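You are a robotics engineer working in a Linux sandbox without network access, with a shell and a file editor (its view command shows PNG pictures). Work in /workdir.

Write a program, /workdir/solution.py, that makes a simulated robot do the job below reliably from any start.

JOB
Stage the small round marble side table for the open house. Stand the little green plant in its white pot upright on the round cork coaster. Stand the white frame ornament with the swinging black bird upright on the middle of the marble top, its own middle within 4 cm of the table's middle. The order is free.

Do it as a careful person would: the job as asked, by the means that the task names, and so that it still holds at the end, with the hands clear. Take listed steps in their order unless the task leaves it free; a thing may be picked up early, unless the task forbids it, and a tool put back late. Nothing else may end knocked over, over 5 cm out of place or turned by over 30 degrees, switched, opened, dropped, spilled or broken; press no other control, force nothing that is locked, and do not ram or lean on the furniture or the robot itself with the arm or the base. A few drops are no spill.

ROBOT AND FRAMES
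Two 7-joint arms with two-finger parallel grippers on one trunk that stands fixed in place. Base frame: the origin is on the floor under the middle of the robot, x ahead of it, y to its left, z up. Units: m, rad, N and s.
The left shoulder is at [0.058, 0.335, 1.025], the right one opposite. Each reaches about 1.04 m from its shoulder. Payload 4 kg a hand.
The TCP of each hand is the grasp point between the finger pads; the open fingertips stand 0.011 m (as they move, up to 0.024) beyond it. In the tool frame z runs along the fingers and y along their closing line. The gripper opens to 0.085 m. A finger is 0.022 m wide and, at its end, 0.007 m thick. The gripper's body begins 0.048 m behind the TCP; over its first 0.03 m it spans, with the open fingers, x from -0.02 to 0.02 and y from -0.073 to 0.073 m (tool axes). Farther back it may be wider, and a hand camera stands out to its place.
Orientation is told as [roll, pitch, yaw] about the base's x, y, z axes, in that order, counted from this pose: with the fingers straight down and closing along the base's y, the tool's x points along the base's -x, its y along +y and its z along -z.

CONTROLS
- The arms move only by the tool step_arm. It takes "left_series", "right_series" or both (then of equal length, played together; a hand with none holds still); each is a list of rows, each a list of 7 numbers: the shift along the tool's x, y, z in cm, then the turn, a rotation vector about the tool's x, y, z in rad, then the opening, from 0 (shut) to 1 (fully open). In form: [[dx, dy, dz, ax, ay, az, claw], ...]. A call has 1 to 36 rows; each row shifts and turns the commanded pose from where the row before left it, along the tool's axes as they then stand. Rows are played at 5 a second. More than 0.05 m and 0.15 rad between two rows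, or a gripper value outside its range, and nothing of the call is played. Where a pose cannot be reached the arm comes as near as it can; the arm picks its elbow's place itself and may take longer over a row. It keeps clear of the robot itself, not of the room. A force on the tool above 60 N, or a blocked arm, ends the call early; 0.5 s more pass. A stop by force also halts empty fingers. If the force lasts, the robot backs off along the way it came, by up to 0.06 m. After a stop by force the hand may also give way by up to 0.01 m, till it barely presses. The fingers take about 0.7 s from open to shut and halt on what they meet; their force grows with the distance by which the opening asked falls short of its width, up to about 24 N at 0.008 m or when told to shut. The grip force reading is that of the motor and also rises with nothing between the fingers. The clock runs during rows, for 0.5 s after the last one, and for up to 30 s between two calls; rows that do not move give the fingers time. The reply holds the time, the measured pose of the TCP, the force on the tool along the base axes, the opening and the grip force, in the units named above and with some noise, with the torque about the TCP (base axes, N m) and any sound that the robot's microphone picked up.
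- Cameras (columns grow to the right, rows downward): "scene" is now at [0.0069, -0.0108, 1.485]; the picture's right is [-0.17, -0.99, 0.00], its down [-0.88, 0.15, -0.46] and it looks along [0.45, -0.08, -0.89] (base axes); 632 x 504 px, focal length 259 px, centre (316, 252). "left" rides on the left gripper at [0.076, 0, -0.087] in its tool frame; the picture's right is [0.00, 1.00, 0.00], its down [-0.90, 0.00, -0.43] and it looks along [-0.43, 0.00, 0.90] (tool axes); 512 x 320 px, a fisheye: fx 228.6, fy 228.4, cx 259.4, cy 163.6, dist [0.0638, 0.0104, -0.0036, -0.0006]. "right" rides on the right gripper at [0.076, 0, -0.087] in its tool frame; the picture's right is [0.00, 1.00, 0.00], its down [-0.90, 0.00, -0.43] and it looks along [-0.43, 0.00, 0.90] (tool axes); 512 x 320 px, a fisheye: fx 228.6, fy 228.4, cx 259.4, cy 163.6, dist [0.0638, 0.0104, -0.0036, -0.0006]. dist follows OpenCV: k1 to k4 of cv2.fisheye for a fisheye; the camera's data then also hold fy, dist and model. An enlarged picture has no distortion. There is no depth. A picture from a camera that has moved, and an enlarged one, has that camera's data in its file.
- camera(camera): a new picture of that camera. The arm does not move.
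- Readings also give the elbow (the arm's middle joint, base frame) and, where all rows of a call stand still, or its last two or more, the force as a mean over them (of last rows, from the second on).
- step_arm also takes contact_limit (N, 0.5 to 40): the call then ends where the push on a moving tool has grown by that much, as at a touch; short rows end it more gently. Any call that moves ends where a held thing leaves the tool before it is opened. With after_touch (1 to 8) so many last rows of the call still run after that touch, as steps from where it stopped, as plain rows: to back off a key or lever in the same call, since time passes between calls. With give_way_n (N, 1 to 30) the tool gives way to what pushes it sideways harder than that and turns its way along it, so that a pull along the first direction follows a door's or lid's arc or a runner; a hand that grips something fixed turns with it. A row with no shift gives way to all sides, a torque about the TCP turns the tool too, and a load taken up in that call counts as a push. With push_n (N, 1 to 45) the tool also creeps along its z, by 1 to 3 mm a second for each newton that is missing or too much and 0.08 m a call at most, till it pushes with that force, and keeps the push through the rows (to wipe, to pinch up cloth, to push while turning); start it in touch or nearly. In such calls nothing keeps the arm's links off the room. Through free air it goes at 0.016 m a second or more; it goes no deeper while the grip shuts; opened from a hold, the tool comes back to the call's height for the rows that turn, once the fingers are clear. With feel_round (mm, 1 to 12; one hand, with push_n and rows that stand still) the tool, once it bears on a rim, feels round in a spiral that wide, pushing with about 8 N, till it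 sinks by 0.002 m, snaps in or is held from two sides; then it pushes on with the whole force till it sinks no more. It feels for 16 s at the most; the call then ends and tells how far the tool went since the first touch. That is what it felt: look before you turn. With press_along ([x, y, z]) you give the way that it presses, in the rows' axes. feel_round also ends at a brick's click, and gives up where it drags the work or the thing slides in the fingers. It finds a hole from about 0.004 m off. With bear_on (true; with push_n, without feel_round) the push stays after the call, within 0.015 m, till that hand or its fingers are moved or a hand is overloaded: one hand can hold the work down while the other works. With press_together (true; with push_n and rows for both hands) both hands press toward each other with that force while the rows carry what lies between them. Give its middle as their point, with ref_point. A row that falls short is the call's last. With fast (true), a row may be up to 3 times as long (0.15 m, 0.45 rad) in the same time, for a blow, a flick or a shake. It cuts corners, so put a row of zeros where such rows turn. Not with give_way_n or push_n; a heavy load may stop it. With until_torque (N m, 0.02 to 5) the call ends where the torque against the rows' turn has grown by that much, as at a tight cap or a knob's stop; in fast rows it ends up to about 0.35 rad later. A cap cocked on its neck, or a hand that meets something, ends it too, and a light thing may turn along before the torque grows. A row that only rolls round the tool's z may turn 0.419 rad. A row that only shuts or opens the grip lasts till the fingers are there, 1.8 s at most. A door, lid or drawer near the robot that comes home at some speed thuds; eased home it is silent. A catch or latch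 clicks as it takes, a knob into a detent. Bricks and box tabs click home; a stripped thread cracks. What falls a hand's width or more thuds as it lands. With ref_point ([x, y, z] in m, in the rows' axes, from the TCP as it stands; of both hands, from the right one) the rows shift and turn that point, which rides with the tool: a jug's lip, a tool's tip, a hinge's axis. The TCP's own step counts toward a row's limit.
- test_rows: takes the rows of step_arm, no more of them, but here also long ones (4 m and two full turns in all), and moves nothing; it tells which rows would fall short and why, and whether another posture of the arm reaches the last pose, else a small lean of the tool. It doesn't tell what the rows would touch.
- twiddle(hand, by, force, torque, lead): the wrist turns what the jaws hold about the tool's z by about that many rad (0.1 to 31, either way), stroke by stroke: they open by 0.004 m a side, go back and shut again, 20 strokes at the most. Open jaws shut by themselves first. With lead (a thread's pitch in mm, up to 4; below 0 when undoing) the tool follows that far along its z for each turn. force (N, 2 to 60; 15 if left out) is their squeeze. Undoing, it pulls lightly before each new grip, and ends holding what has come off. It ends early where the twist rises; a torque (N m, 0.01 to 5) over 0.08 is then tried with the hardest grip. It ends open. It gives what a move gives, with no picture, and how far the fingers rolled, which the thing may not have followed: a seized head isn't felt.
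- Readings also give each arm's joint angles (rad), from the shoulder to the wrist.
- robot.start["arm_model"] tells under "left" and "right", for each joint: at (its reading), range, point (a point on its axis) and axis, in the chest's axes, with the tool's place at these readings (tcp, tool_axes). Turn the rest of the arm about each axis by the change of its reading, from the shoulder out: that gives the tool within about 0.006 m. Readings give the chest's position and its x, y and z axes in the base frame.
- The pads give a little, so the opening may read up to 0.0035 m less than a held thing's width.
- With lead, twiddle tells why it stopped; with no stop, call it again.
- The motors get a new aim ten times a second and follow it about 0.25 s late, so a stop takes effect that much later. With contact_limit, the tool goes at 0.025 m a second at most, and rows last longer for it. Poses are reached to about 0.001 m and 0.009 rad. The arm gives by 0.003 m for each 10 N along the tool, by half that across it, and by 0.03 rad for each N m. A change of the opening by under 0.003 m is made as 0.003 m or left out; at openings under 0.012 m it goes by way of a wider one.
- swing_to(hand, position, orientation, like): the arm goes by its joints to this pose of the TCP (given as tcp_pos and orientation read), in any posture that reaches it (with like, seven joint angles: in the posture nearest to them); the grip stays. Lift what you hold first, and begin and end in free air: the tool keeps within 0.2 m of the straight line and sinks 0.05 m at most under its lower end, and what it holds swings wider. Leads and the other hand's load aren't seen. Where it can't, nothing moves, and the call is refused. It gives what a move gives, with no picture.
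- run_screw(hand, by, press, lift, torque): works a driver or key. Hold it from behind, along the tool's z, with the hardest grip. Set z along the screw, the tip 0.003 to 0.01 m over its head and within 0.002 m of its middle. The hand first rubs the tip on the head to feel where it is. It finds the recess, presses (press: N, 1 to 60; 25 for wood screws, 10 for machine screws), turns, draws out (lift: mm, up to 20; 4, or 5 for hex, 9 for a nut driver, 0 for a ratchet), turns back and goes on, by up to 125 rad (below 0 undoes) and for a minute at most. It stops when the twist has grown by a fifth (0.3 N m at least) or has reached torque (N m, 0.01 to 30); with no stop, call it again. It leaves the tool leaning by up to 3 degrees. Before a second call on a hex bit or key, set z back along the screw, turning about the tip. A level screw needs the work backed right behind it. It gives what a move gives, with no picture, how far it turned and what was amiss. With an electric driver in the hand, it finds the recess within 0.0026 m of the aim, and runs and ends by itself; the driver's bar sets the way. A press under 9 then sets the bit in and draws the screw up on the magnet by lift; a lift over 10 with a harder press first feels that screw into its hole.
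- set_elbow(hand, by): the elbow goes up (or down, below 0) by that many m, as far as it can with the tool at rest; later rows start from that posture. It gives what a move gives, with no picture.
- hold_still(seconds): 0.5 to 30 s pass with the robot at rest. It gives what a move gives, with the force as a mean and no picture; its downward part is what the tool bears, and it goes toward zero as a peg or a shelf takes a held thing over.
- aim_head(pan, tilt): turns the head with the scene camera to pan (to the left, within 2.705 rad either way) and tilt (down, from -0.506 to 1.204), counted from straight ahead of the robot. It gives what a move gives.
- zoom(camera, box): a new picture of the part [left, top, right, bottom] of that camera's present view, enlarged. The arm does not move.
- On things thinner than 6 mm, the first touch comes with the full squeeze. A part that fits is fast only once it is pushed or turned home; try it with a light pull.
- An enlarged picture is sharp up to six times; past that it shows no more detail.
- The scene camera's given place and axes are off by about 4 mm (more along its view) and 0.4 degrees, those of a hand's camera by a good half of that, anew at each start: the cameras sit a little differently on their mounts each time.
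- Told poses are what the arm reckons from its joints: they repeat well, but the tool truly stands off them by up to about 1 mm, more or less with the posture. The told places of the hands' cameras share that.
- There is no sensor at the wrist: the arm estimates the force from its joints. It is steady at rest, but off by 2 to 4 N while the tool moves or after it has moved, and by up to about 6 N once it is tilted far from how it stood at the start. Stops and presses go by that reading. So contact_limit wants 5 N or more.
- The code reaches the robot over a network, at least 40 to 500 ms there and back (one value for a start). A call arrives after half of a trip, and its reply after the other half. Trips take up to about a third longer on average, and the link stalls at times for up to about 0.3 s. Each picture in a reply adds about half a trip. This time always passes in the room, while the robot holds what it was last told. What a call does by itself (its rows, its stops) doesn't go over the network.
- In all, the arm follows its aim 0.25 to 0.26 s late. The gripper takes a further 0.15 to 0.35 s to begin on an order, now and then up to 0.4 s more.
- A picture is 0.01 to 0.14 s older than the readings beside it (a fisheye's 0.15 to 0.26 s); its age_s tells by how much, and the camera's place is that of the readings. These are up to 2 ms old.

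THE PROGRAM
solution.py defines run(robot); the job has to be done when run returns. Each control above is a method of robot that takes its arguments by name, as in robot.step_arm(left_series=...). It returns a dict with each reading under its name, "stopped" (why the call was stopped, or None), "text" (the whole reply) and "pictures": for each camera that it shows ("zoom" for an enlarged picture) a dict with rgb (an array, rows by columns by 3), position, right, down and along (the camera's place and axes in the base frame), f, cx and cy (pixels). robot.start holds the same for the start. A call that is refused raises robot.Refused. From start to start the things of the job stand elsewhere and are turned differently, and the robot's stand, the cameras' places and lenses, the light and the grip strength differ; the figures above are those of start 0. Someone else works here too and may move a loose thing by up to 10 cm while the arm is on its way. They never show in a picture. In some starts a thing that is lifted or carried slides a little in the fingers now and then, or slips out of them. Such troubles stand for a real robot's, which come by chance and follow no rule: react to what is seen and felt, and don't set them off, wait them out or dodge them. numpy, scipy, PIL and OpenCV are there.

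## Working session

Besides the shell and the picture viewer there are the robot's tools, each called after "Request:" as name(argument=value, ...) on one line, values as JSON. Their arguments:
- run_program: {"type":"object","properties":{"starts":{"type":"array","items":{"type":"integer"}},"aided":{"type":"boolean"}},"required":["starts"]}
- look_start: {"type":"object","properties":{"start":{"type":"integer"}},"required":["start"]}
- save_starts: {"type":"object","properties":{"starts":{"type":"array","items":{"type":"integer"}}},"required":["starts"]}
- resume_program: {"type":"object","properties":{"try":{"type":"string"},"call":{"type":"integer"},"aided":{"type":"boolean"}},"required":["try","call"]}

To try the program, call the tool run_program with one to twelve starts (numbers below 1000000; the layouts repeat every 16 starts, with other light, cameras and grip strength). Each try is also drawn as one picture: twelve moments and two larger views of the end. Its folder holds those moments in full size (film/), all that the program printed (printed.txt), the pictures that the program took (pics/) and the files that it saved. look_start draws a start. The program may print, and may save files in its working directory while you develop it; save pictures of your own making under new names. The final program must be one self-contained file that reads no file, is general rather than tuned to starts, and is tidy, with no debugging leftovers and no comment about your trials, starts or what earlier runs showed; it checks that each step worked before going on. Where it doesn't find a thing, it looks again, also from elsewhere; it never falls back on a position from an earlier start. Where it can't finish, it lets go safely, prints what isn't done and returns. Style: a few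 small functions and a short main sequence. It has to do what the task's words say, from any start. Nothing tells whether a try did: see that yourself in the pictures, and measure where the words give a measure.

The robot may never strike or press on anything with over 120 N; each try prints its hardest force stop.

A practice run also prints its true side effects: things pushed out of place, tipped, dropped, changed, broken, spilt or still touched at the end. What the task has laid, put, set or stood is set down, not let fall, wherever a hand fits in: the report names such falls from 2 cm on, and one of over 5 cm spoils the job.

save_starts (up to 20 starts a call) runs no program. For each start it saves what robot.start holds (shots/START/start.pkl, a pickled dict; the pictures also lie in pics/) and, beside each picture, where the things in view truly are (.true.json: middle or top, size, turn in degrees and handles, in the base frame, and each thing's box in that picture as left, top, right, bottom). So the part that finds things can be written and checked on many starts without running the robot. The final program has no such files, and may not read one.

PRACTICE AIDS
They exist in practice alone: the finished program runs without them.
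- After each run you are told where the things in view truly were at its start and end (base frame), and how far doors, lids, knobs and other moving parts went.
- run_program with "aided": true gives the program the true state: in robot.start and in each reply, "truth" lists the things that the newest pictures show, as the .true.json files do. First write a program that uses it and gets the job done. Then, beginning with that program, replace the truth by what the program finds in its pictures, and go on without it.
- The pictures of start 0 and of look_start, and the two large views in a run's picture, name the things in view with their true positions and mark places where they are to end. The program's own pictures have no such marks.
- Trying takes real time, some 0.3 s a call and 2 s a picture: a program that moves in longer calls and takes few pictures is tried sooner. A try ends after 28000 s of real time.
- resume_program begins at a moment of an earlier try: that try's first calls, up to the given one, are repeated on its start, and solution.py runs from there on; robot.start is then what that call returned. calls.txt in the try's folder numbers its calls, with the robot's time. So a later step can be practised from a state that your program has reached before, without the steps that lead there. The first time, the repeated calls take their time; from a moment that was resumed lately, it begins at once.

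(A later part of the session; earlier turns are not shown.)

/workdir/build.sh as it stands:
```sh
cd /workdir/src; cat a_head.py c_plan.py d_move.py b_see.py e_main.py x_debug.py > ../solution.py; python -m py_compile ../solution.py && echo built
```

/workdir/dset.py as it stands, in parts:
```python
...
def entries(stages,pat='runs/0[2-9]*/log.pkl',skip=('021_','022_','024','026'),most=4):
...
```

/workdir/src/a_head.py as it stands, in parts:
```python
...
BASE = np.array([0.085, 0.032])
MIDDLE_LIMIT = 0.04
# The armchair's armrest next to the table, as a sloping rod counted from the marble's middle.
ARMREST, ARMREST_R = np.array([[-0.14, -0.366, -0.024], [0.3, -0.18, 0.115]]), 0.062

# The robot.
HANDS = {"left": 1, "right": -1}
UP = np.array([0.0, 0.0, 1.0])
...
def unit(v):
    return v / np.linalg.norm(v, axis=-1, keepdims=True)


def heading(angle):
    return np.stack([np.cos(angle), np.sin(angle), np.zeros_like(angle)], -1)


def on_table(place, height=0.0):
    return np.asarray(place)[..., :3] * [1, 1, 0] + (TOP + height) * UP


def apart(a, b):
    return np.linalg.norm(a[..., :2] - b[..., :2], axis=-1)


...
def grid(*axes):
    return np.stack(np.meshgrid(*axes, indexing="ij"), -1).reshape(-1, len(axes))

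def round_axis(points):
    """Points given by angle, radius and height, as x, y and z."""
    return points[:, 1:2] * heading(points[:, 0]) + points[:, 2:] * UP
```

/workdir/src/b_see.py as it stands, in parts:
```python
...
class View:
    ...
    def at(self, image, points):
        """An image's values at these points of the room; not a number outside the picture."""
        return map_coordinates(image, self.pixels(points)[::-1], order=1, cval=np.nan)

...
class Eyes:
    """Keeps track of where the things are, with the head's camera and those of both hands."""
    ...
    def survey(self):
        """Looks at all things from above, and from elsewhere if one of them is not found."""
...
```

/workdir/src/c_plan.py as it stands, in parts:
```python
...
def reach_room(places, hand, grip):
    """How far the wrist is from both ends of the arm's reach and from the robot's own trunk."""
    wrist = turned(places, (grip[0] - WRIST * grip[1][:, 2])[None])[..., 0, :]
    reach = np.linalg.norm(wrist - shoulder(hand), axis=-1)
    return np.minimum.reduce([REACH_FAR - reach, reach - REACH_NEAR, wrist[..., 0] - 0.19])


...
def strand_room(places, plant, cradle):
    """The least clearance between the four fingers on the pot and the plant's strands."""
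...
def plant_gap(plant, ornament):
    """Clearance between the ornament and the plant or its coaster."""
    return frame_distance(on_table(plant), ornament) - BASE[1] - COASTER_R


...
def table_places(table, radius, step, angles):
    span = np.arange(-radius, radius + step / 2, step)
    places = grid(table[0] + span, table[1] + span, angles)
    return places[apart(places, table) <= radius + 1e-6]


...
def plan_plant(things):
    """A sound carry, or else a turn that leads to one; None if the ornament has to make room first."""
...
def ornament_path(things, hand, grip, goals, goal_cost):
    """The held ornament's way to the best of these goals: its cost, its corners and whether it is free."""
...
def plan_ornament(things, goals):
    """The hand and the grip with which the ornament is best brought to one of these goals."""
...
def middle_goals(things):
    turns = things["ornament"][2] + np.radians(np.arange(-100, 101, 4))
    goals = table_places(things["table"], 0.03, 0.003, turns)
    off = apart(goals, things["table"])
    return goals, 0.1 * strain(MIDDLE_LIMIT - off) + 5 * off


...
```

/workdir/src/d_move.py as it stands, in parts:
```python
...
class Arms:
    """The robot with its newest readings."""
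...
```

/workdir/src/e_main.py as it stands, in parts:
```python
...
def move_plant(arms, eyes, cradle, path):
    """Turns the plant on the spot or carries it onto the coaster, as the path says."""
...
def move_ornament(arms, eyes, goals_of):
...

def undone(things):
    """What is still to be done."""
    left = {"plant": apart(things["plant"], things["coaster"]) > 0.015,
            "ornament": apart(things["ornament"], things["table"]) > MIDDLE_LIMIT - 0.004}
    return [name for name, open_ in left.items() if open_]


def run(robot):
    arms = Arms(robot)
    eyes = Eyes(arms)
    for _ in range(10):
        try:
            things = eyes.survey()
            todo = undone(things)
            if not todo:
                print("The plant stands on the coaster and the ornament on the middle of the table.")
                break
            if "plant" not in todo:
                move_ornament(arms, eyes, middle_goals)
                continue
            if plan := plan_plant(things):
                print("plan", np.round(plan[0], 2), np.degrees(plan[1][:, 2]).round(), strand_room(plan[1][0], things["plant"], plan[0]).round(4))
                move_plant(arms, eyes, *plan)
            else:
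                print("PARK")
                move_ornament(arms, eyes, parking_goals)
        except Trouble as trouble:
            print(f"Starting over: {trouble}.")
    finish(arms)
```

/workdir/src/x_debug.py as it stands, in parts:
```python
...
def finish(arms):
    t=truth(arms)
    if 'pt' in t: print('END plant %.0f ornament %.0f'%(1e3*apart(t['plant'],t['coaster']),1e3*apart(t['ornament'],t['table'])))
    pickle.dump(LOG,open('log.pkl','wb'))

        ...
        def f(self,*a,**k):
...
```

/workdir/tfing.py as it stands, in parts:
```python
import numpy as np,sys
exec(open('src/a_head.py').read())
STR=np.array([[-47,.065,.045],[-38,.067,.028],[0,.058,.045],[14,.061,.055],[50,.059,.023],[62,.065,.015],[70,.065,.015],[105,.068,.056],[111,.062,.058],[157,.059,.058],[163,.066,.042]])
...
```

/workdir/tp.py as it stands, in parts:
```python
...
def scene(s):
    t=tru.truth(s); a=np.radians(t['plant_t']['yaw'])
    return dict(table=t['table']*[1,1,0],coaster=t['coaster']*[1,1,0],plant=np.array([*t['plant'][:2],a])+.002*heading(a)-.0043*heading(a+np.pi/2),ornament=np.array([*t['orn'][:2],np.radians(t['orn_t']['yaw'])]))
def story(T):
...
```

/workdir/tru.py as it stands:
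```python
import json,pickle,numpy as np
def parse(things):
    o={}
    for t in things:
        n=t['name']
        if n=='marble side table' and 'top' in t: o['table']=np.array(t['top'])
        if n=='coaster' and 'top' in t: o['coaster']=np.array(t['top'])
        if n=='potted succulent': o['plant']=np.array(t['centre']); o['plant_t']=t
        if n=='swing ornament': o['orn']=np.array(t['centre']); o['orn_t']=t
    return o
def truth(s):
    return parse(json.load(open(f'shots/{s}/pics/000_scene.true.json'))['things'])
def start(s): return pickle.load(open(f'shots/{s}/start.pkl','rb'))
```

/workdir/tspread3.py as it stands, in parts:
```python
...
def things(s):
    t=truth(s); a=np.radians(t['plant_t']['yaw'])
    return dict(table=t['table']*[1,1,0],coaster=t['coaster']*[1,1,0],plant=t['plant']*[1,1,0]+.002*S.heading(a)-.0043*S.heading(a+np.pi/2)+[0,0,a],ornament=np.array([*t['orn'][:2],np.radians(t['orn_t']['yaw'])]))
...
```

```bash
cd /workdir; cat > tp4.py <<'E'
exec(open('tp.py').read().split("if __name__")[0])
import sys
rng=np.random.default_rng(int(sys.argv[1]))
for s in range(int(sys.argv[1])%2,16,2):
    for k in range(4):
        T=scene(s)
        for _ in range(200):
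            d=rng.uniform(.03,.09)*heading(rng.uniform(0,6.3)); p=T['plant']+d+[0,0,rng.normal()*.15]
            if apart(p,T['table'])<.16 and apart(p,T['coaster'])>.105 and plant_gap(p,T['ornament'])>0.0: break
        T['plant']=p
        print(s,(d[:2]*1e3).round(),story(T),flush=True)
E
(python tp4.py 0 > a.txt &  python tp4.py 1 > b.txt; wait); cat a.txt b.txt
```

```text
0 [ 12. -28.]  carry[72 0.80 0.80 a8>14 s8.9 r17]
0 [ -8. -66.]  carry[72 0.80 0.80 a0>12 s10.2 r18]
0 [80. 17.]  turn[66 0.80 0.35 a-20>-42 s9.6 r20] carry[72 0.80 0.80 a-28>14 s8.6 r16]
0 [ 27. -30.]  carry[66 0.70 0.80 a8>11 s8.3 r16]
2 [-43.  22.]  carry[78 0.80 0.80 a-4>-1 s9.3 r38]
2 [-18. -33.]  carry[78 0.80 0.80 a0>0 s9.4 r40]
2 [-50.  44.]  carry[78 0.80 0.80 a-10>-1 s9.4 r38]
2 [-55.  45.]  carry[78 0.80 0.80 a-4>-1 s9.1 r38]
4 [-72. -12.]  carry[78 0.80 0.70 a4>1 s7.7 r11]
4 [ 46. -37.]  PARK PARK PARK PARK LOOP
4 [-46. -23.]  carry[66 0.80 0.70 a-4>-4 s5.2 r27]
4 [-35.  56.]  carry[78 0.80 0.70 a2>2 s6.7 r15]
6 [ 18. -30.]  carry[72 0.70 0.75 a16>-20 s6.9 r9]
6 [29. 41.]  carry[72 0.80 0.80 a10>-20 s2.6 r-4]
6 [17. 52.]  carry[66 0.80 0.70 a-10>-22 s0.9 r22]
6 [-25. -27.]  carry[72 0.70 0.75 a20>-19 s7.2 r10]
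8 [ 54. -15.]  carry[72 0.70 0.80 a-18>-12 s5.1 r17]
8 [ 86. -27.]  turn[66 0.80 0.35 a-2>-34 s9.0 r18] carry[72 0.80 0.80 a-18>-12 s10.1 r15]
8 [ 67. -29.]  turn[66 0.80 0.35 a-4>-26 s9.5 r21] carry[72 0.80 0.80 a-10>-10 s10.8 r14]
8 [ 67. -31.]  turn[66 0.55 0.80 a-28>4 s9.2 r21] carry[72 0.70 0.75 a-36>-12 s8.0 r16]
10 [ 21. -23.]  carry[78 0.75 0.80 a-4>-4 s8.5 r11]
10 [83. 22.]  turn[66 0.55 0.80 a-34>-46 s9.6 r11] carry[72 0.70 0.80 a-40>-7 s5.2 r12]
10 [66. 12.]  carry[72 0.70 0.80 a-38>-5 s4.9 r18]
10 [  2. -31.]  carry[78 0.75 0.80 a2>2 s9.1 r24]
12 [78. 35.]  turn[66 0.35 0.80 a-40>-8 s8.6 r20] carry[72 0.70 0.70 a-40>-13 s9.1 r4]
12 [ 34. -28.]  carry[72 0.80 0.80 a-2>-14 s8.5 r7]
12 [ 24. -59.]  carry[72 0.80 0.80 a-2>-14 s10.8 r7]
12 [ 66. -16.]  turn[66 0.35 0.80 a-38>-6 s10.9 r7] carry[72 0.70 0.70 a-40>-13 s9.0 r4]
14 [-52. -36.]  carry[78 0.80 0.75 a10>-11 s9.3 r1]
14 [-32.  21.]  carry[78 0.80 0.80 a6>-9 s9.5 r1]
14 [ 15. -29.]  carry[78 0.80 0.70 a-8>-11 s7.9 r0]
14 [80.  5.]  carry[66 0.80 0.70 a-30>0 s5.3 r0]
1 [ 58. -18.]  turn[66 0.80 0.35 a-6>-28 s9.4 r39] carry[78 0.80 0.80 a-16>-4 s9.2 r35]
1 [  1. -32.]  carry[78 0.80 0.80 a8>5 s9.1 r38]
1 [ 13. -48.]  carry[78 0.80 0.75 a0>0 s10.2 r46]
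1 [-26. -26.]  carry[78 0.80 0.80 a0>0 s9.1 r57]
3 [ 58. -32.]  carry[66 0.70 0.80 a-6>-6 s3.8 r4]
3 [-60.  15.]  turn[78 0.70 0.35 a6>-6 s9.4 r28] carry[84 0.75 0.70 a0>-9 s6.6 r22]
3 [ 42. -54.]  carry[66 0.70 0.80 a-14>-14 s0.4 r-18]
3 [ 25. -38.]  turn[66 0.80 0.35 a10>-12 s5.8 r3] carry[72 0.80 0.70 a0>-3 s5.3 r19]
5 [  2. -61.]  carry[72 0.80 0.70 a-10>-10 s5.1 r19]
5 [ 14. -39.]  carry[72 0.80 0.70 a-10>-10 s5.0 r8]
5 [ 22. -27.]  PARK carry[72 0.80 0.70 a4>4 s5.1 r34]
5 [-81.  14.]  carry[84 0.80 0.80 a6>6 s5.3 r35]
7 [-18. -24.]  turn[66 0.55 0.80 a-22>20 s9.2 r25] carry[78 0.80 0.80 a-22>-22 s9.4 r35]
7 [-16.  78.]  turn[66 0.55 0.80 a-16>26 s10.9 r26] carry[78 0.80 0.80 a-18>-18 s9.0 r36]
7 [ 24. -64.]  turn[66 0.80 0.35 a4>-28 s8.4 r13] carry[78 0.75 0.80 a-16>-16 s10.1 r26]
7 [-39.   4.]  carry[78 0.75 0.80 a26>-13 s8.4 r13]
9 [-47. -30.]  carry[78 0.80 0.75 a6>-9 s10.3 r29]
9 [-44. -71.]  carry[78 0.80 0.75 a10>-11 s10.7 r31]
9 [ 16. -30.]  carry[78 0.80 0.70 a-6>-9 s10.1 r16]
9 [-33.  24.]  carry[78 0.80 0.80 a4>-8 s9.5 r28]
11 [-40.  21.]  carry[78 0.80 0.70 a8>8 s9.0 r25]
11 [ 26. -63.]  turn[66 0.35 0.35 a-32>-10 s8.4 r12] carry[72 0.80 0.70 a-28>-10 s5.2 r32]
11 [21. 59.]  carry[66 0.75 0.75 a-4>-4 s5.8 r36]
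11 [-2. 45.]  carry[66 0.80 0.70 a2>2 s5.3 r33]
13 [  4. -45.]  PARK carry[78 0.75 0.80 a-6>-6 s9.1 r32]
13 [-27.  26.]  carry[78 0.70 0.80 a-14>-14 s7.4 r14]
13 [-11. -80.]  turn[66 0.35 0.70 a-26>-4 s7.9 r3] carry[72 0.70 0.75 a-14>-14 s7.0 r13]
13 [-9. 41.]  turn[72 0.35 0.80 a-12>0 s10.5 r36] carry[78 0.70 0.80 a-6>-6 s9.8 r32]
15 [-43. -23.]  carry[78 0.80 0.75 a6>-3 s6.7 r15]
15 [ 58. -32.]  carry[66 0.80 0.70 a-38>-2 s0.8 r-16]
15 [53. 28.]  PARK carry[78 0.80 0.70 a-4>-4 s9.4 r24]
15 [29. 32.]  turn[66 0.80 0.35 a-22>-34 s8.1 r26] carry[78 0.80 0.75 a-10>-10 s7.2 r9]
```

```bash
cd /workdir; cat > tp5.py <<'E'
exec(open('tp.py').read().split("if __name__")[0])
for s in range(16):
    T=scene(s); T['plant']=T['coaster']+[0,0,0]
    g=middle_goals(T); hand,grip=plan_ornament(T,g); c,path,free=ornament_path(T,hand,grip,*g); e=path[-1]
    print(s,hand,'coaster off %.0f'%(1e3*apart(T['coaster'],T['table'])),'goal off %.0f gap %.0f reach %.0f turn %.0f lean %.0f'%(1e3*apart(e,T['table']),1e3*plant_gap(T['coaster'],e),1e3*reach_room(e,hand,grip),np.degrees(e[2]-path[0,2]),np.degrees(np.arccos(-grip[1][2,2]))))
E
python tp5.py
```

```text
0 left coaster off 63 goal off 30 gap 11 reach 102 turn -84 lean 0
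1 right coaster off 147 goal off 0 gap 65 reach 105 turn 0 lean 0
2 right coaster off 149 goal off 0 gap 32 reach 112 turn -40 lean 0
3 left coaster off 146 goal off 0 gap 31 reach 125 turn -36 lean 30
4 right coaster off 62 goal off 30 gap 9 reach 10 turn 88 lean 30
5 left coaster off 96 goal off 13 gap 27 reach 101 turn 72 lean 15
6 left coaster off 141 goal off 0 gap 54 reach 158 turn 0 lean 15
7 right coaster off 141 goal off 0 gap 33 reach 108 turn 56 lean 15
8 left coaster off 116 goal off 0 gap 29 reach 135 turn -56 lean 0
9 left coaster off 155 goal off 0 gap 29 reach 134 turn 28 lean 0
10 right coaster off 136 goal off 0 gap 48 reach 169 turn 0 lean 0
11 left coaster off 147 goal off 0 gap 32 reach 119 turn 32 lean 0
12 left coaster off 155 goal off 0 gap 33 reach 121 turn -12 lean 0
13 right coaster off 147 goal off 0 gap 33 reach 35 turn 32 lean 15
14 right coaster off 160 goal off 0 gap 31 reach 152 turn -24 lean 0
15 right coaster off 151 goal off 0 gap 32 reach 94 turn 48 lean 0
```

```bash
cd /workdir; python - <<'E'
p='src/e_main.py'; s=open(p).read()
i=s.index('def undone(things):')
s=s[:i]+'''def undone(things):
    """The names of the things that are not yet where they belong."""
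    return [name for name, (goal, limit) in GOALS.items() if apart(things[name], things[goal]) > limit]


def take_step(arms, eyes, todo):
    """The plant goes first; the ornament makes room for it if it has to, and then goes to the middle."""
    if "plant" not in todo:
        move_ornament(arms, eyes, middle_goals)
    elif plan := plan_plant(eyes.things):
        print("plan", np.round(plan[0], 2), np.degrees(plan[1][:, 2]).round(), strand_room(plan[1][0], eyes.things["plant"], plan[0]).round(4))  # DEBUG
        move_plant(arms, eyes, *plan)
    else:
        print("PARK")  # DEBUG
        move_ornament(arms, eyes, parking_goals)


def run(robot):
    arms = Arms(robot)
    eyes, todo = Eyes(arms), list(GOALS)
    for steps_left in range(MOST_STEPS, -1, -1):
        try:
            todo = undone(eyes.survey())
            if not todo or not steps_left:
                break
            take_step(arms, eyes, todo)
        except Trouble as trouble:
            print(f"Looking again: {trouble}.")
    for name, (goal, _) in GOALS.items():
        print(f"Not done: the {name} is not seen" if name in todo else f"Done: the {name} stands",
              f"on the middle of the {goal}.")
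    finish(arms)  # DEBUG
'''
open(p,'w').write(s)
p='src/a_head.py'; s=open(p).read()
s=s.replace('''MIDDLE_LIMIT = 0.04
''','''MIDDLE_LIMIT = 0.04
GOALS = {"plant": ("coaster", 0.015), "ornament": ("table", MIDDLE_LIMIT - 0.002)}  # where each belongs, and how near
MOST_STEPS = 16
''')
open(p,'w').write(s)
p='src/c_plan.py'; s=open(p).read()
s=s.replace('''table_places(things["table"], 0.03, 0.003, turns)''','''table_places(things["table"], 0.028, 0.0028, turns)''')
open(p,'w').write(s)
E
sh build.sh
```

```text
built
```

Request:
run_program(starts=[3,7,20,0], aided=true)

```text
start 3: the program ran to its end; ended at 254 s after 144 calls; force stops 0; side effects: none; picture: runs/031_start3/film.png
truly, at the start (base frame, m): potted succulent middle [0.718, 0.231, 0.605], turned 155.0 degrees; coaster top [0.659, 0.061, 0.536], turned -45.0 degrees; swing ornament middle [0.878, 0.138, 0.659], turned 36.0 degrees; marble side table top [0.754, 0.172, 0.53], turned -45.0 degrees; bird swing middle [0.879, 0.137, 0.634], turned to -1.9 degrees (shut -70.0, open 70.0); coaster middle [0.659, 0.061, 0.533], turned -45.0 degrees; marble side table middle [0.754, 0.172, 0.265], turned -45.0 degrees
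truly, at the end (base frame, m): potted succulent middle [0.655, 0.06, 0.611], turned 121.0 degrees; swing ornament middle [0.764, 0.173, 0.659], turned 0.0 degrees; marble side table top [0.754, 0.172, 0.53], turned -45.0 degrees; bird swing middle [0.764, 0.172, 0.634], turned to -1.9 degrees (shut -70.0, open 70.0); coaster middle [0.658, 0.061, 0.533], turned -45.0 degrees
truly, parts that move: bird swing turns from -70 (shut) to 70 (open) degrees: -1.9 at the start, -2 to -1.2 on the way, -1.9 at the end
plan [1.15 0.8  0.35] [ 12. -10.] 0.006
pressed 74s g3 d-0,-0 z1 t1 y155 F22,4 w0.85,0.38 f19,20 e71,176  
set 78s g2 d-1,-0 z1 t2 y134 F22,2 w0.85,0.37 f22,22 e63,180  
backed 85s g92 d17,-5 z0 t0 y134 F0,0 w0.90,0.35 f1,2 e61,179  
plan [1.26 0.8  0.7 ] [ 2. -8. -4.] 0.0055
pressed 136s g3 d-0,0 z0 t0 y133 F22,22 w0.86,0.75 f19,19 e70,183  
set 174s g4 d-0,1 z7 t1 y124 F22,21 w0.86,0.75 f20,19 e9,0  
backed 182s g94 d13,-3 z6 t0 y121 F0,0 w1.00,0.80 f2,4 e-0,3  
Done: the plant stands on the middle of the coaster.
Done: the ornament stands on the middle of the table.
END plant 3 ornament 10

start 7: the program ran to its end; ended at 230 s after 143 calls; force stops 0; side effects: none; picture: runs/031_start7/film.png
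truly, at the start (base frame, m): potted succulent middle [0.597, 0.111, 0.605], turned -16.0 degrees; coaster top [0.523, -0.072, 0.536], turned -17.0 degrees; swing ornament middle [0.728, -0.014, 0.659], turned -127.0 degrees; marble side table top [0.605, 0.043, 0.53], turned -45.0 degrees; coaster middle [0.523, -0.072, 0.533], turned -17.0 degrees; bird swing middle [0.727, -0.014, 0.634], turned to -1.9 degrees (shut -70.0, open 70.0)
truly, at the end (base frame, m): potted succulent middle [0.519, -0.068, 0.611], turned -61.0 degrees; swing ornament middle [0.601, 0.045, 0.659], turned -71.0 degrees; marble side table top [0.605, 0.043, 0.53], turned -45.0 degrees; bird swing middle [0.602, 0.045, 0.634], turned to -1.4 degrees (shut -70.0, open 70.0); coaster middle [0.522, -0.072, 0.533], turned -17.0 degrees
truly, parts that move: bird swing turns from -70 (shut) to 70 (open) degrees: -1.9 at the start, -2.2 to -1.4 on the way, -1.4 at the end
plan [1.15 0.35 0.8 ] [ -4. -36.] 0.009
pressed 64s g5 d2,-1 z0 t0 y-18 F4,16 w0.47,0.81 f20,16 e87,179  
STOP 67s g5 d2,-1 z0 t0 y-44 F0,6 w0.35,0.82 f3,4 e77,180  row 11 (right hand): the held thing left the
STOP 68s g5 d6,-1 z0 t0 y-45 F1,1 w0.35,0.91 f2,2 e78,179  row 6 (right hand): the held thing left the 
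backed 73s g93 d20,-9 z0 t0 y-44 F0,0 w0.35,0.80 f2,3 e81,181  
Looking again: the hands lost their hold on the pot.
plan [1.36 0.75 0.8 ] [  0.  -7. -15.] 0.0088
pressed 121s g2 d0,-0 z0 t0 y-44 F21,19 w0.78,0.83 f21,19 e86,182  
set 158s g2 d-0,-0 z6 t0 y-60 F20,20 w0.77,0.83 f24,21 e3,-1  
backed 164s g90 d8,-1 z6 t0 y-61 F0,0 w0.86,0.90 f2,3 e-6,0  
Done: the plant stands on the middle of the coaster.
Done: the ornament stands on the middle of the table.
END plant 6 ornament 4

start 20: the program ran to its end; ended at 168 s after 113 calls; force stops 0; side effects: none; picture: runs/031_start20/film.png
truly, at the start (base frame, m): potted succulent middle [0.737, 0.05, 0.605], turned 48.0 degrees; coaster top [0.636, -0.075, 0.536], turned -32.0 degrees; swing ornament middle [0.805, -0.081, 0.659], turned -143.0 degrees; marble side table top [0.681, -0.033, 0.53], turned -45.0 degrees; bird swing middle [0.804, -0.081, 0.634], turned to -1.9 degrees (shut -70.0, open 70.0); coaster middle [0.636, -0.075, 0.533], turned -32.0 degrees
truly, at the end (base frame, m): potted succulent middle [0.627, -0.08, 0.611], turned 57.0 degrees; swing ornament middle [0.705, -0.013, 0.659], turned -52.0 degrees; bird swing middle [0.706, -0.012, 0.634], turned to -1.2 degrees (shut -70.0, open 70.0); coaster middle [0.636, -0.075, 0.533], turned -32.0 degrees
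truly, parts that move: bird swing turns from -70 (shut) to 70 (open) degrees: -1.9 at the start, -2.8 to -1.2 on the way, -1.2 at the end
plan [1.15 0.7  0.8 ] [-14.  -8. -14.] 0.0053
pressed 57s g2 d1,-0 z0 t0 y52 F16,15 w0.73,0.83 f18,19 e117,122  
set 92s g2 d1,0 z6 t0 y57 F16,15 w0.73,0.83 f23,20 e8,-3  
backed 99s g81 d23,-2 z6 t0 y56 F0,0 w0.91,1.00 f1,3 e-4,-5  
Done: the plant stands on the middle of the coaster.
Done: the ornament stands on the middle of the table.
END plant 7 ornament 31

start 0: the program ran to its end; ended at 282 s after 174 calls; force stops 0; side effects: none; picture: runs/031_start0/film.png
truly, at the start (base frame, m): potted succulent middle [0.486, 0.114, 0.605], turned -45.0 degrees; coaster top [0.527, -0.054, 0.536], turned 35.0 degrees; swing ornament middle [0.637, 0.064, 0.659], turned 46.0 degrees; marble side table top [0.569, -0.007, 0.53], turned -45.0 degrees; bird swing middle [0.638, 0.064, 0.634], turned to -1.9 degrees (shut -70.0, open 70.0); coaster middle [0.527, -0.054, 0.533], turned 35.0 degrees; marble side table middle [0.569, -0.007, 0.265], turned -45.0 degrees
truly, at the end (base frame, m): potted succulent middle [0.53, -0.046, 0.611], turned -39.0 degrees; swing ornament middle [0.581, 0.016, 0.659], turned -42.0 degrees; marble side table top [0.569, -0.007, 0.53], turned -45.0 degrees; bird swing middle [0.581, 0.016, 0.634], turned to -1.7 degrees (shut -70.0, open 70.0); coaster middle [0.528, -0.057, 0.533], turned 35.0 degrees
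truly, parts that move: bird swing turns from -70 (shut) to 70 (open) degrees: -1.9 at the start, -1.9 to -0.6 on the way, -1.7 at the end
plan [1.26 0.8  0.8 ] [ 6. 16. 12.] 0.0101
Looking again: the things have been moved.
plan [1.26 0.8  0.8 ] [ 6. 16. 12.] 0.0101
Looking again: the things have been moved.
plan [1.26 0.8  0.8 ] [ 6. 16. 12.] 0.0101
pressed 103s g2 d-0,-0 z0 t0 y-44 F20,19 w0.85,0.84 f19,22 e-35,139  
set 128s g3 d-1,-0 z6 t1 y-35 F20,19 w0.85,0.84 f19,18 e-38,19  
backed 134s g94 d5,8 z5 t9 y-33 F0,0 w0.91,0.90 f2,1 e-51,25  
Looking again: the pot has slid down between the fingers.
plan [1.36 0.75 0.8 ] [12.  8. 12.] 0.0089
pressed 182s g8 d-5,-1 z4 t7 y-29 F14,20 w0.81,0.84 f20,20 e-59,33  
STOP 201s g5 d-5,2 z12 t7 y-32 F1,16 w0.72,0.82 f6,6 e-2,7  row 2 (left hand): the held thing left the t
backed 206s g97 d9,0 z6 t0 y-39 F0,0 w0.76,0.80 f3,2 e1,6  
Looking again: the hands lost their hold on the pot.
Done: the plant stands on the middle of the coaster.
Done: the ornament stands on the middle of the table.
END plant 6 ornament 26
```

```bash
cd /workdir; cat runs/031_start0/detail.txt | cut -c1-140; echo; grep -v ocarry runs/031_start3/detail.txt | tail -22 | cut -c1-140
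```

```text
find_table 0 15s  t(-4,5)
look 1 17s - c(-3,3) p(-3,2,45) o(-6,1,-0)
look 2 24s - c(-3,2) p(-3,0,0) o(-7,1,-1)
look 3 32s - c(-2,3) p(-3,0,0) o(-6,1,-0)
look 4 38s -c c(-2,3) p(-2,1,0) o(-7,1,-1)
look 5 46s - c(-3,3) p(-3,3,0) o(-6,1,-0)
look 6 54s - c(-3,2) p(-4,1,0) o(-8,0,-1)
look 7 60s - c(-3,3) p(-3,3,0) o(-6,1,-0)
look 8 68s - c(-3,3) p(-3,3,0) o(-5,2,-1)
look 9 75s - c(-2,2) p(-3,2,0) o(-6,1,-1)
look 10 81s -c c(-2,2) p(-2,1,0) o(-5,1,-1)
look 11 88s -c c(-2,2) p(-2,3,0) o(-3,2,-0)
look 12 95s -cp c(-2,2) p(-2,3,0) o(-3,2,-0)
pressed 103s g2 d-0,-0 z0 t0 y-44 F20,19 w0.85,0.84 f19,22 e-35,139  
look 13 105s -co c(-2,2) o(-3,2,-0)
carry 105s g2 d-1,-1 z18 t0 y-44 F20,19 w0.85,0.84 f19,19 e-35,138 h17 
look 14 111s -co c(-2,2) o(-3,2,-0)
carry 111s g3 d-1,-0 z18 t0 y-45 F20,19 w0.85,0.84 f19,19 e-41,95 h17 
look 15 117s -co c(-2,2) o(-3,2,-0)
carry 117s g3 d-0,-0 z20 t0 y-39 F20,19 w0.85,0.84 f19,19 e-43,52 h21 
look 16 123s -co c(-2,2) o(-3,2,-0)
carry 123s g3 d-0,0 z19 t1 y-35 F20,19 w0.85,0.84 f18,17 e-38,19 h7 
set 128s g3 d-1,-0 z6 t1 y-35 F20,19 w0.85,0.84 f19,18 e-38,19  
part 129s g2 d0,-0 z6 t0 y-34 F16,18 w0.83,0.84 f6,6 e-41,19  
wider 131s g6 d0,1 z6 t2 y-33 F2,1 w0.91,0.91 f2,1 e-44,21  
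part 132s g19 d-7,6 z5 t9 y-33 F0,0 w0.91,0.90 f3,1 e-51,26  
backed 134s g94 d5,8 z5 t9 y-33 F0,0 w0.91,0.90 f2,1 e-51,25  
look 17 139s -c c(-1,3) p(-10,7,-3) o(-6,2,-0)
look 18 146s -c c(-1,3) p(-11,6,-0) o(-4,2,-0)
look 19 153s -c c(-1,3) p(-9,6,-0) o(-5,2,1)
look 20 160s -co c(-1,3) p(-8,7,-0) o(-5,2,1)
look 21 167s -c c(-1,3) p(-8,7,-0) o(-3,3,-0)
look 22 174s -cp c(-1,3) p(-7,6,-0) o(-4,3,-1)
pressed 182s g8 d-5,-1 z4 t7 y-29 F14,20 w0.81,0.84 f20,20 e-59,33  
look 23 184s -co c(-3,5) o(-4,3,-1)
carry 184s g7 d-5,-0 z16 t7 y-29 F12,20 w0.80,0.84 f21,20 e-59,33 h21 
look 24 191s -co c(-3,5) o(-4,3,-1)
carry 191s g6 d-9,0 z19 t7 y-33 F11,21 w0.75,0.84 f20,22 e-27,14 h11 
look 25 197s -co c(-3,5) o(-4,3,-1)
carry 197s g7 d-5,-0 z17 t6 y-30 F12,20 w0.78,0.84 f18,20 e-3,6 h11 
STOP 201s g5 d-5,2 z12 t7 y-32 F1,16 w0.72,0.82 f6,6 e-2,7  row 2 (left hand): the held thing left the t
part 202s g6 d1,1 z6 t0 y-38 F0,0 w0.76,0.80 f2,1 e1,8  row 2 (right hand): the held thing left the 
part 204s g21 d0,-1 z6 t0 y-39 F0,0 w0.76,0.80 f2,1 e1,6  
backed 206s g97 d9,0 z6 t0 y-39 F0,0 w0.76,0.80 f3,2 e1,6  
look 26 211s -c c(-3,5) p(-6,4,6) o(-6,3,-2)
look 27 227s -c c(-3,5) p(-4,4,3) o(-4,1,1)
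look 28 234s -c c(-3,5) p(-4,4,3) o(-2,4,-2)
look 29 240s -c c(-3,5) p(-5,4,3) o(-3,2,0)
look 30 250s -c c(-3,5) p(-5,5,3)
ocarry 252s tcp-bar [-2.  1. 12.] z12 t1 bird-0.9 w10.1 f[1.7, -2.3, -5.2] off108  
ocarry 254s tcp-bar [-3.  1. 13.] z12 t1 bird-0.7 w10.1 f[0.7, -2.7, -4.7] off117  
ocarry 255s tcp-bar [-2.  1. 12.] z12 t1 bird-0.8 w10.1 f[2.2, -0.9, -5.2] off126  
ocarry 257s tcp-bar [-1.  1. 13.] z12 t1 bird-0.8 w10.1 f[1.8, -0.1, -5.5] off117  
ocarry 258s tcp-bar [ 0.  2. 13.] z7 t1 bird-0.9 w10.1 f[2.6, -1.4, -5.0] off103  
ocarry 260s tcp-bar [-1.  2. 13.] z7 t1 bird-1.1 w10.1 f[1.1, -0.5, -5.2] off89  
ocarry 261s tcp-bar [-0.  2. 12.] z6 t1 bird-0.7 w10.1 f[2.2, 0.8, -5.2] off75  
ocarry 263s tcp-bar [ 0.  2. 13.] z6 t1 bird-1.0 w10.1 f[3.0, -1.2, -4.2] off60  
ocarry 264s tcp-bar [-0.  1. 12.] z6 t1 bird-1.0 w10.1 f[2.1, -1.1, -4.0] off48  
ocarry 266s tcp-bar [ 1.  2. 12.] z6 t1 bird-0.7 w10.1 f[1.2, 0.4, -4.8] off33  
ocarry 267s tcp-bar [ 1.  2. 12.] z6 t1 bird-1.3 w10.1 f[1.9, -0.6, -4.6] off28  
oset 269s tcp-bar [0. 2. 6.] z0 t1 bird-0.9 w10.1 f[1.3, -0.7, -1.8] off27  row 7 (left hand): the force on the tool cha
look 31 281s -c c(-3,5) p(-5,5,3) o(-6,2,0)

carry 144s g3 d-1,-1 z18 t1 y124 F22,21 w0.86,0.75 f19,20 e43,148 h11 
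look 15 150s -co c(4,0) o(-2,-2,2)
carry 150s g3 d-1,-0 z19 t1 y124 F22,21 w0.86,0.75 f19,19 e34,106 h17 
look 16 156s -co c(4,0) o(-2,-2,2)
carry 156s g3 d-1,0 z18 t0 y124 F22,21 w0.86,0.75 f20,19 e24,62 h17 
look 17 162s -co c(4,0) o(-2,-2,2)
carry 162s g4 d-0,1 z18 t1 y124 F22,21 w0.86,0.75 f20,18 e14,22 h17 
look 18 168s -co c(4,0) o(-2,-2,2)
carry 168s g3 d-1,1 z18 t2 y124 F22,22 w0.86,0.75 f21,19 e8,1 h17 
set 174s g4 d-0,1 z7 t1 y124 F22,21 w0.86,0.75 f20,19 e9,0  
part 175s g3 d-1,2 z7 t2 y123 F21,18 w0.86,0.73 f12,9 e6,1  
wider 177s g2 d1,2 z6 t1 y120 F21,0 w0.96,0.81 f5,4 e1,4  
wider 179s g6 d0,-0 z7 t1 y121 F0,1 w1.00,0.81 f3,2 e-1,5  
part 180s g20 d0,-2 z6 t0 y121 F0,0 w1.00,0.80 f2,2 e-0,3  
backed 182s g94 d13,-3 z6 t0 y121 F0,0 w1.00,0.80 f2,4 e-0,3  
look 19 187s -c c(5,0) p(1,0,5) o(-1,-4,1)
look 20 202s -c c(5,0) p(0,-2,-1) o(-1,-4,1)
look 21 209s -c c(5,0) p(2,-1,-1) o(-2,-4,1)
look 22 215s -c c(5,0) p(0,-3,-1) o(-4,-5,0)
look 23 224s -c c(5,0) p(0,-2,-1)
oset 239s tcp-bar [-6. -0. -0.] z0 t0 bird-1.9 w10.1 f[-1.0, -0.5, -1.9] off10  
look 24 253s -c c(5,0) p(1,0,-1) o(-2,-4,-1)
```

View /workdir/runs/031_start0/film.png

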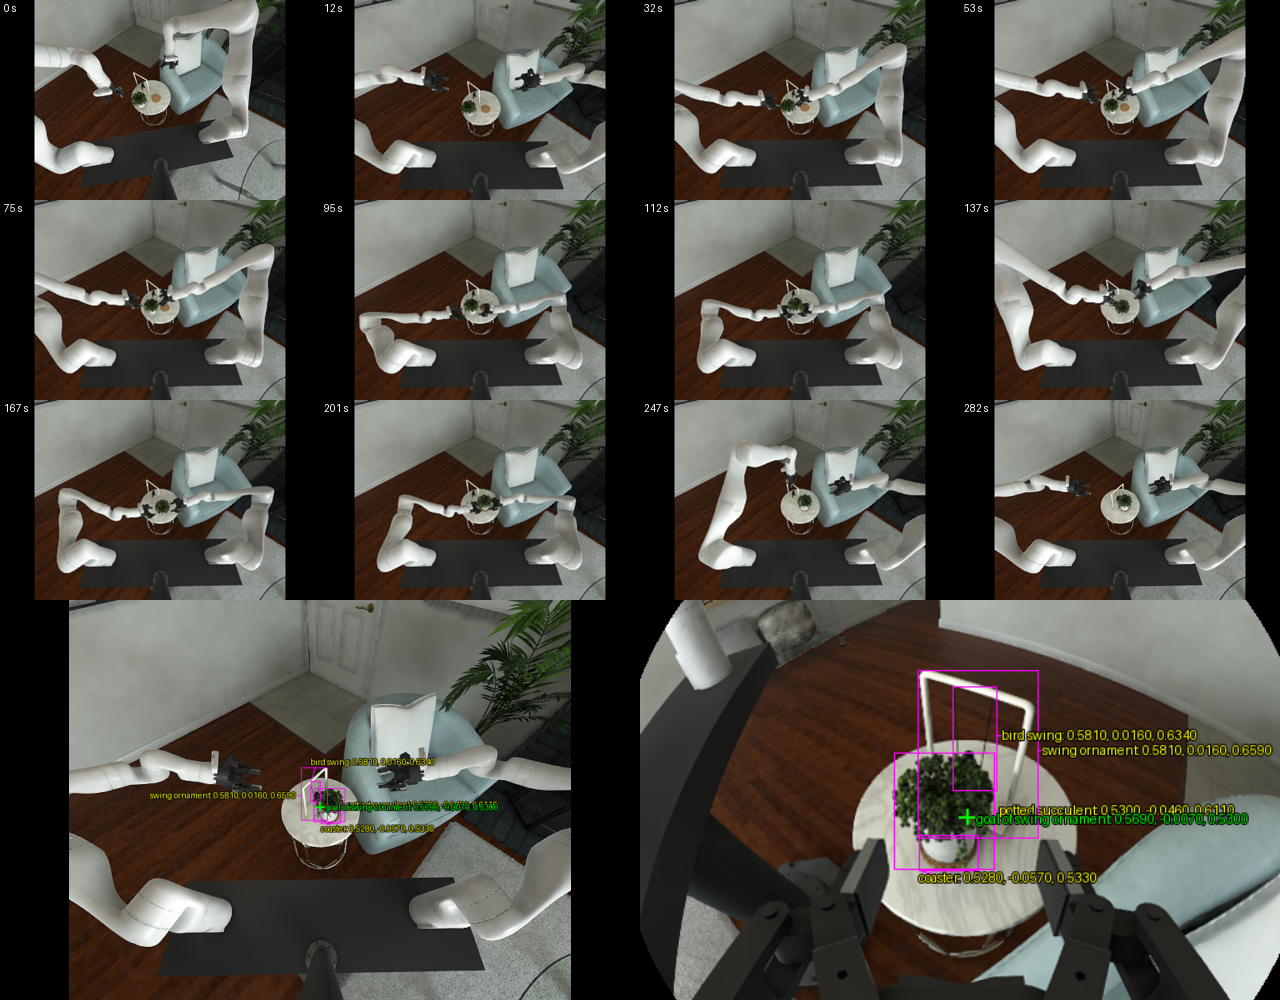

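```bash
cd /workdir; for d in runs/*/; do if [ -f $d/detail.txt ]; then echo -n "$d "; grep -E "^carry" $d/detail.txt | grep -oE " z-?[0-9]+ t[0-9]+" | tr -d '\n'; echo; fi; done; grep -l "slid" runs/*/printed.txt; cat dset.py
```

```text
runs/025_start12/  z17 t0 z17 t1 z17 t1 z17 t2 z17 t2 z18 t3 z18 t4 z18 t4
runs/025_start14/  z16 t0 z16 t0 z16 t1 z17 t2 z16 t3 z16 t4 z17 t6 z16 t7
runs/025_start3/  z17 t2 z18 t1 z18 t1 z17 t2 z18 t3 z18 t3
runs/025_start5/  z16 t3 z17 t4 z17 t4 z17 t5
runs/025_start6/  z17 t0 z18 t1 z18 t2 z18 t3 z18 t5 z18 t8 z18 t9
runs/027_start0/  z17 t0 z19 t0 z18 t0 z19 t0 z19 t0 z19 t0
runs/027_start15/  z17 t1 z18 t2 z19 t0 z18 t1 z18 t1 z18 t1 z19 t1
runs/027_start2/  z17 t0 z18 t2 z18 t2 z18 t1 z18 t1 z18 t1
runs/027_start7/  z17 t0 z17 t1 z19 t1 z18 t2 z19 t2 z17 t1
runs/028_start10/  z16 t0 z19 t0 z18 t0 z19 t0 z18 t1 z16 t0 z16 t1
runs/028_start13/  z16 t0 z18 t0 z19 t1 z18 t1 z18 t4 z18 t4
runs/028_start8/  z17 t0 z20 t0 z19 t0 z19 t0 z19 t0 z20 t0 z19 t0
runs/028_start9/  z17 t0 z18 t0 z17 t0 z19 t0 z19 t0 z18 t0 z18 t0
runs/029_start20/ 
runs/029_start3/  z16 t2 z19 t1 z19 t1 z17 t1 z18 t2 z18 t1 z18 t1
runs/029_start7/ 
runs/031_start0/  z18 t0 z18 t0 z20 t0 z19 t1 z16 t7 z19 t7 z17 t6
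runs/031_start20/  z17 t0 z19 t0 z18 t0 z19 t0 z18 t0 z19 t0
runs/031_start3/  z16 t1 z18 t1 z19 t1 z18 t0 z18 t1 z18 t2
runs/031_start7/  z18 t1 z19 t0 z19 t1 z18 t1 z19 t0 z19 t1
runs/031_start0/printed.txt
# one cached list of (run, index, stage, truth, white, error) over old and new logs
exec(open('ov.py').read().split("if __name__")[0])
import glob
np.set_printoptions(precision=2,suppress=True,linewidth=200)
def stage_of(e):
    t=e['truth']; zl=min(e['poses'][h][0][2] for h in HANDS)-TOP; on=apart(t['plant'],t['coaster'])<.03
    if e['tag'] in('study_plant','find_table'): return e['tag'][:5]
    held=e['held'][0] if isinstance(e['held'],tuple) else e['held']
    if held: return 'h'+held[:5]
    side=all(abs(e['poses'][h][1][2,2])<.52 for h in HANDS) and zl>.32
    if side: return 'final' if on else 'survey'
    if max(e['poses'][h][0][2] for h in HANDS)-TOP-zl<.01: return 'p%d'%np.argmin(np.abs(np.array(DESCENT)+.05-zl))
    return 'orn'
def entries(stages,pat='runs/0[2-9]*/log.pkl',skip=('021_','022_','024','026'),most=4):
    for f in sorted(glob.glob(pat)):
        if any(s in f for s in skip): continue
        L=pickle.load(open(f,'rb'))
        if not L: continue
        if 'things' not in L[0]:
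            V=[View(L[0]['views'][h]) for h in HANDS]; L[0]['things']={'table':best_fit(table_fit,V,table_places(L[0]['truth']['table'],.03,.006,[0]),FLAT_STEPS)[0]}
        mk=calib(L); n={}
        for i,e in enumerate(L):
            st=stage_of(e); n[st]=n.get(st,0)+1
            if st in stages and (n[st]<=most or st=='hplant'): yield f[5:-8],i,st,e,mk(e),L[0]['things']['table']
def dang(a,b,m=360): return (np.degrees(a-b)+m/2)%m-m/2
```

```bash
cd /workdir; cat ov.py; cat > t11.py <<'E'
exec(open('dset.py').read())
def slide(old,new,plant,height):
    pts=on_table(plant,height)+round_axis(grid(np.linspace(0,2*np.pi,180),[0.06],np.arange(.04,.11,.002)))
    drops=np.arange(-.006,.025,.001); fits=0
    for h in HANDS:
        o=old[h]; P=pts[(unit((o.eye-pts)*[1,1,0])*unit((pts-on_table(plant))*[1,1,0])).sum(-1)>.3]
        a=o.at(o.leaf,P); b=o.at(new[h].leaf,P-drops[:,None,None]*UP)
        fits=fits+np.nanmean((a-b)**2,-1)
    return drops[fits.argmin()],fits.min(),np.median(fits)
last=None
for run,i,st,e,V,tab in entries(('hplant',),pat='runs/0[23][7-9,1]_*/log.pkl'):
    V=dict(zip(e['views'],V)) if isinstance(V,list) else V
    if last!=(run,i-1): ref=V; pl=e['truth']['plant']; z0=e['truth']['pt']['centre'][2]; print(); print(run,end=' ')
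    last=(run,i)
    d,m,md=slide(ref,V,pl,z0-.605); print('%.0f(%.2f/%.2f)'%(d*1e3,m,md),end=' ')
E
python t11.py
```

```text
import sys,pickle
exec(''.join(open('src/'+f).read() for f in ('a_head.py','c_plan.py','b_see.py')))
def calib(L):
    e=L[0]; V={k:View(p) for k,p in e['views'].items()}; tb=e['things']['table']
    marble=on_table(table_places(tb,.18,.01,[0]))
    white={k:np.nanmedian([v.at(c,marble) for c in v.colours],axis=1) for k,v in V.items()}
    error={'scene':best_fit(table_fit,[V['scene']],table_places(tb,.05,.006,[0]),FLAT_STEPS)[0]-tb}
    return lambda e:{k:View(p,white[k],error.get(k,0)) for k,p in e['views'].items()}
if __name__=='__main__':
    rows=[]
    for arg in sys.argv[1:]:
        run,i,*mode=arg.split(':'); L=pickle.load(open(f'runs/{run}/log.pkl','rb')); e=L[int(i)]; V=calib(L)(e); ims=[]
        for k,v in V.items():
            im=v.lens['rgb'].copy() if not mode else np.dstack([(getattr(v,mode[0])*255).astype(np.uint8)]*3); s=400/im.shape[0]; im=cv2.resize(im,None,fx=s,fy=s)
            def dots(P,c):
                for u,w in zip(*v.pixels(P)):
                    if abs(u)<2000 and abs(w)<2000: cv2.circle(im,(int((u+.5)*s),int((w+.5)*s)),1,c,-1)
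            if mode: dots(turned(e['truth']['plant'],round_axis(BEADS)),(255,0,0))
            for src,c in (('truth',(255,0,0)),('things',(0,255,255))):
                if 'ornament' in e[src]: dots(turned(e[src]['ornament'],grid([-POST,POST],[0],np.linspace(.03,BAR_H,7))),c)
            ims.append(im)
        rows.append(np.hstack(ims))
    w=max(r.shape[1] for r in rows)
    cv2.imwrite('m.png',np.vstack([np.pad(r,((0,0),(0,w-r.shape[1]),(0,0))) for r in rows])[...,::-1])

027_start0 0(0.00/0.27) -1(0.06/0.31) 0(0.05/0.29) 0(0.08/0.31) 0(0.10/0.31) 0(0.16/0.33) 
027_start15 0(0.00/0.23) 0(0.08/0.26) 0(0.02/0.24) 0(0.16/0.26) 0(0.22/0.29) 0(0.24/0.28) 0(0.22/0.27) 
027_start2 0(0.00/0.21) 9(0.42/0.47) 9(0.43/0.48) 4(0.44/0.49) 2(0.45/0.51) 1(0.45/0.51) 
027_start7 0(0.00/0.23) 
027_start7 0(0.00/0.24) 0(0.00/0.24) -1(0.09/0.24) -1(0.11/0.24) 0(0.07/0.23) 
028_start10 0(0.00/0.23) 1(0.05/0.23) 0(0.02/0.24) 0(0.02/0.24) 2(0.09/0.23) 1(0.09/0.26) 1(0.11/0.26) 
028_start13 0(0.00/0.22) 0(0.01/0.23) -1(0.12/0.24) -1(0.15/0.25) 24(0.47/0.60) 24(0.44/0.56) 
028_start8 0(0.00/0.25) 0(0.01/0.24) 0(0.01/0.24) 0(0.04/0.25) 0(0.02/0.25) 0(0.02/0.26) 0(0.02/0.25) 
028_start9 0(0.00/0.22) 1(0.04/0.23) 0(0.03/0.22) 1(0.03/0.23) 0(0.02/0.22) 0(0.02/0.23) 0(0.02/0.23) 
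029_start3 0(0.00/0.30) 0(0.10/0.28) 0(0.07/0.29) 1(0.04/0.31) 0(0.10/0.31) 1(0.21/0.31) 1(0.16/0.30) 1(0.15/0.30) 
031_start0 0(0.00/0.25) 0(0.01/0.24) 1(0.03/0.25) 1(0.06/0.24) 
031_start0 0(0.00/0.28) 6(0.42/0.44) 0(0.13/0.30) 
031_start20 0(0.00/0.33) 0(0.01/0.34) 0(0.01/0.33) 0(0.01/0.34) 0(0.03/0.34) 0(0.04/0.35) 
031_start3 0(0.00/0.31) 0(0.03/0.31) 0(0.04/0.31) 0(0.11/0.32) 2(0.19/0.30) 2(0.22/0.30) 
031_start7 0(0.00/0.30) 1(0.10/0.30) 2(0.19/0.31) 2(0.22/0.33) 2(0.14/0.30) 1(0.15/0.31) 
```

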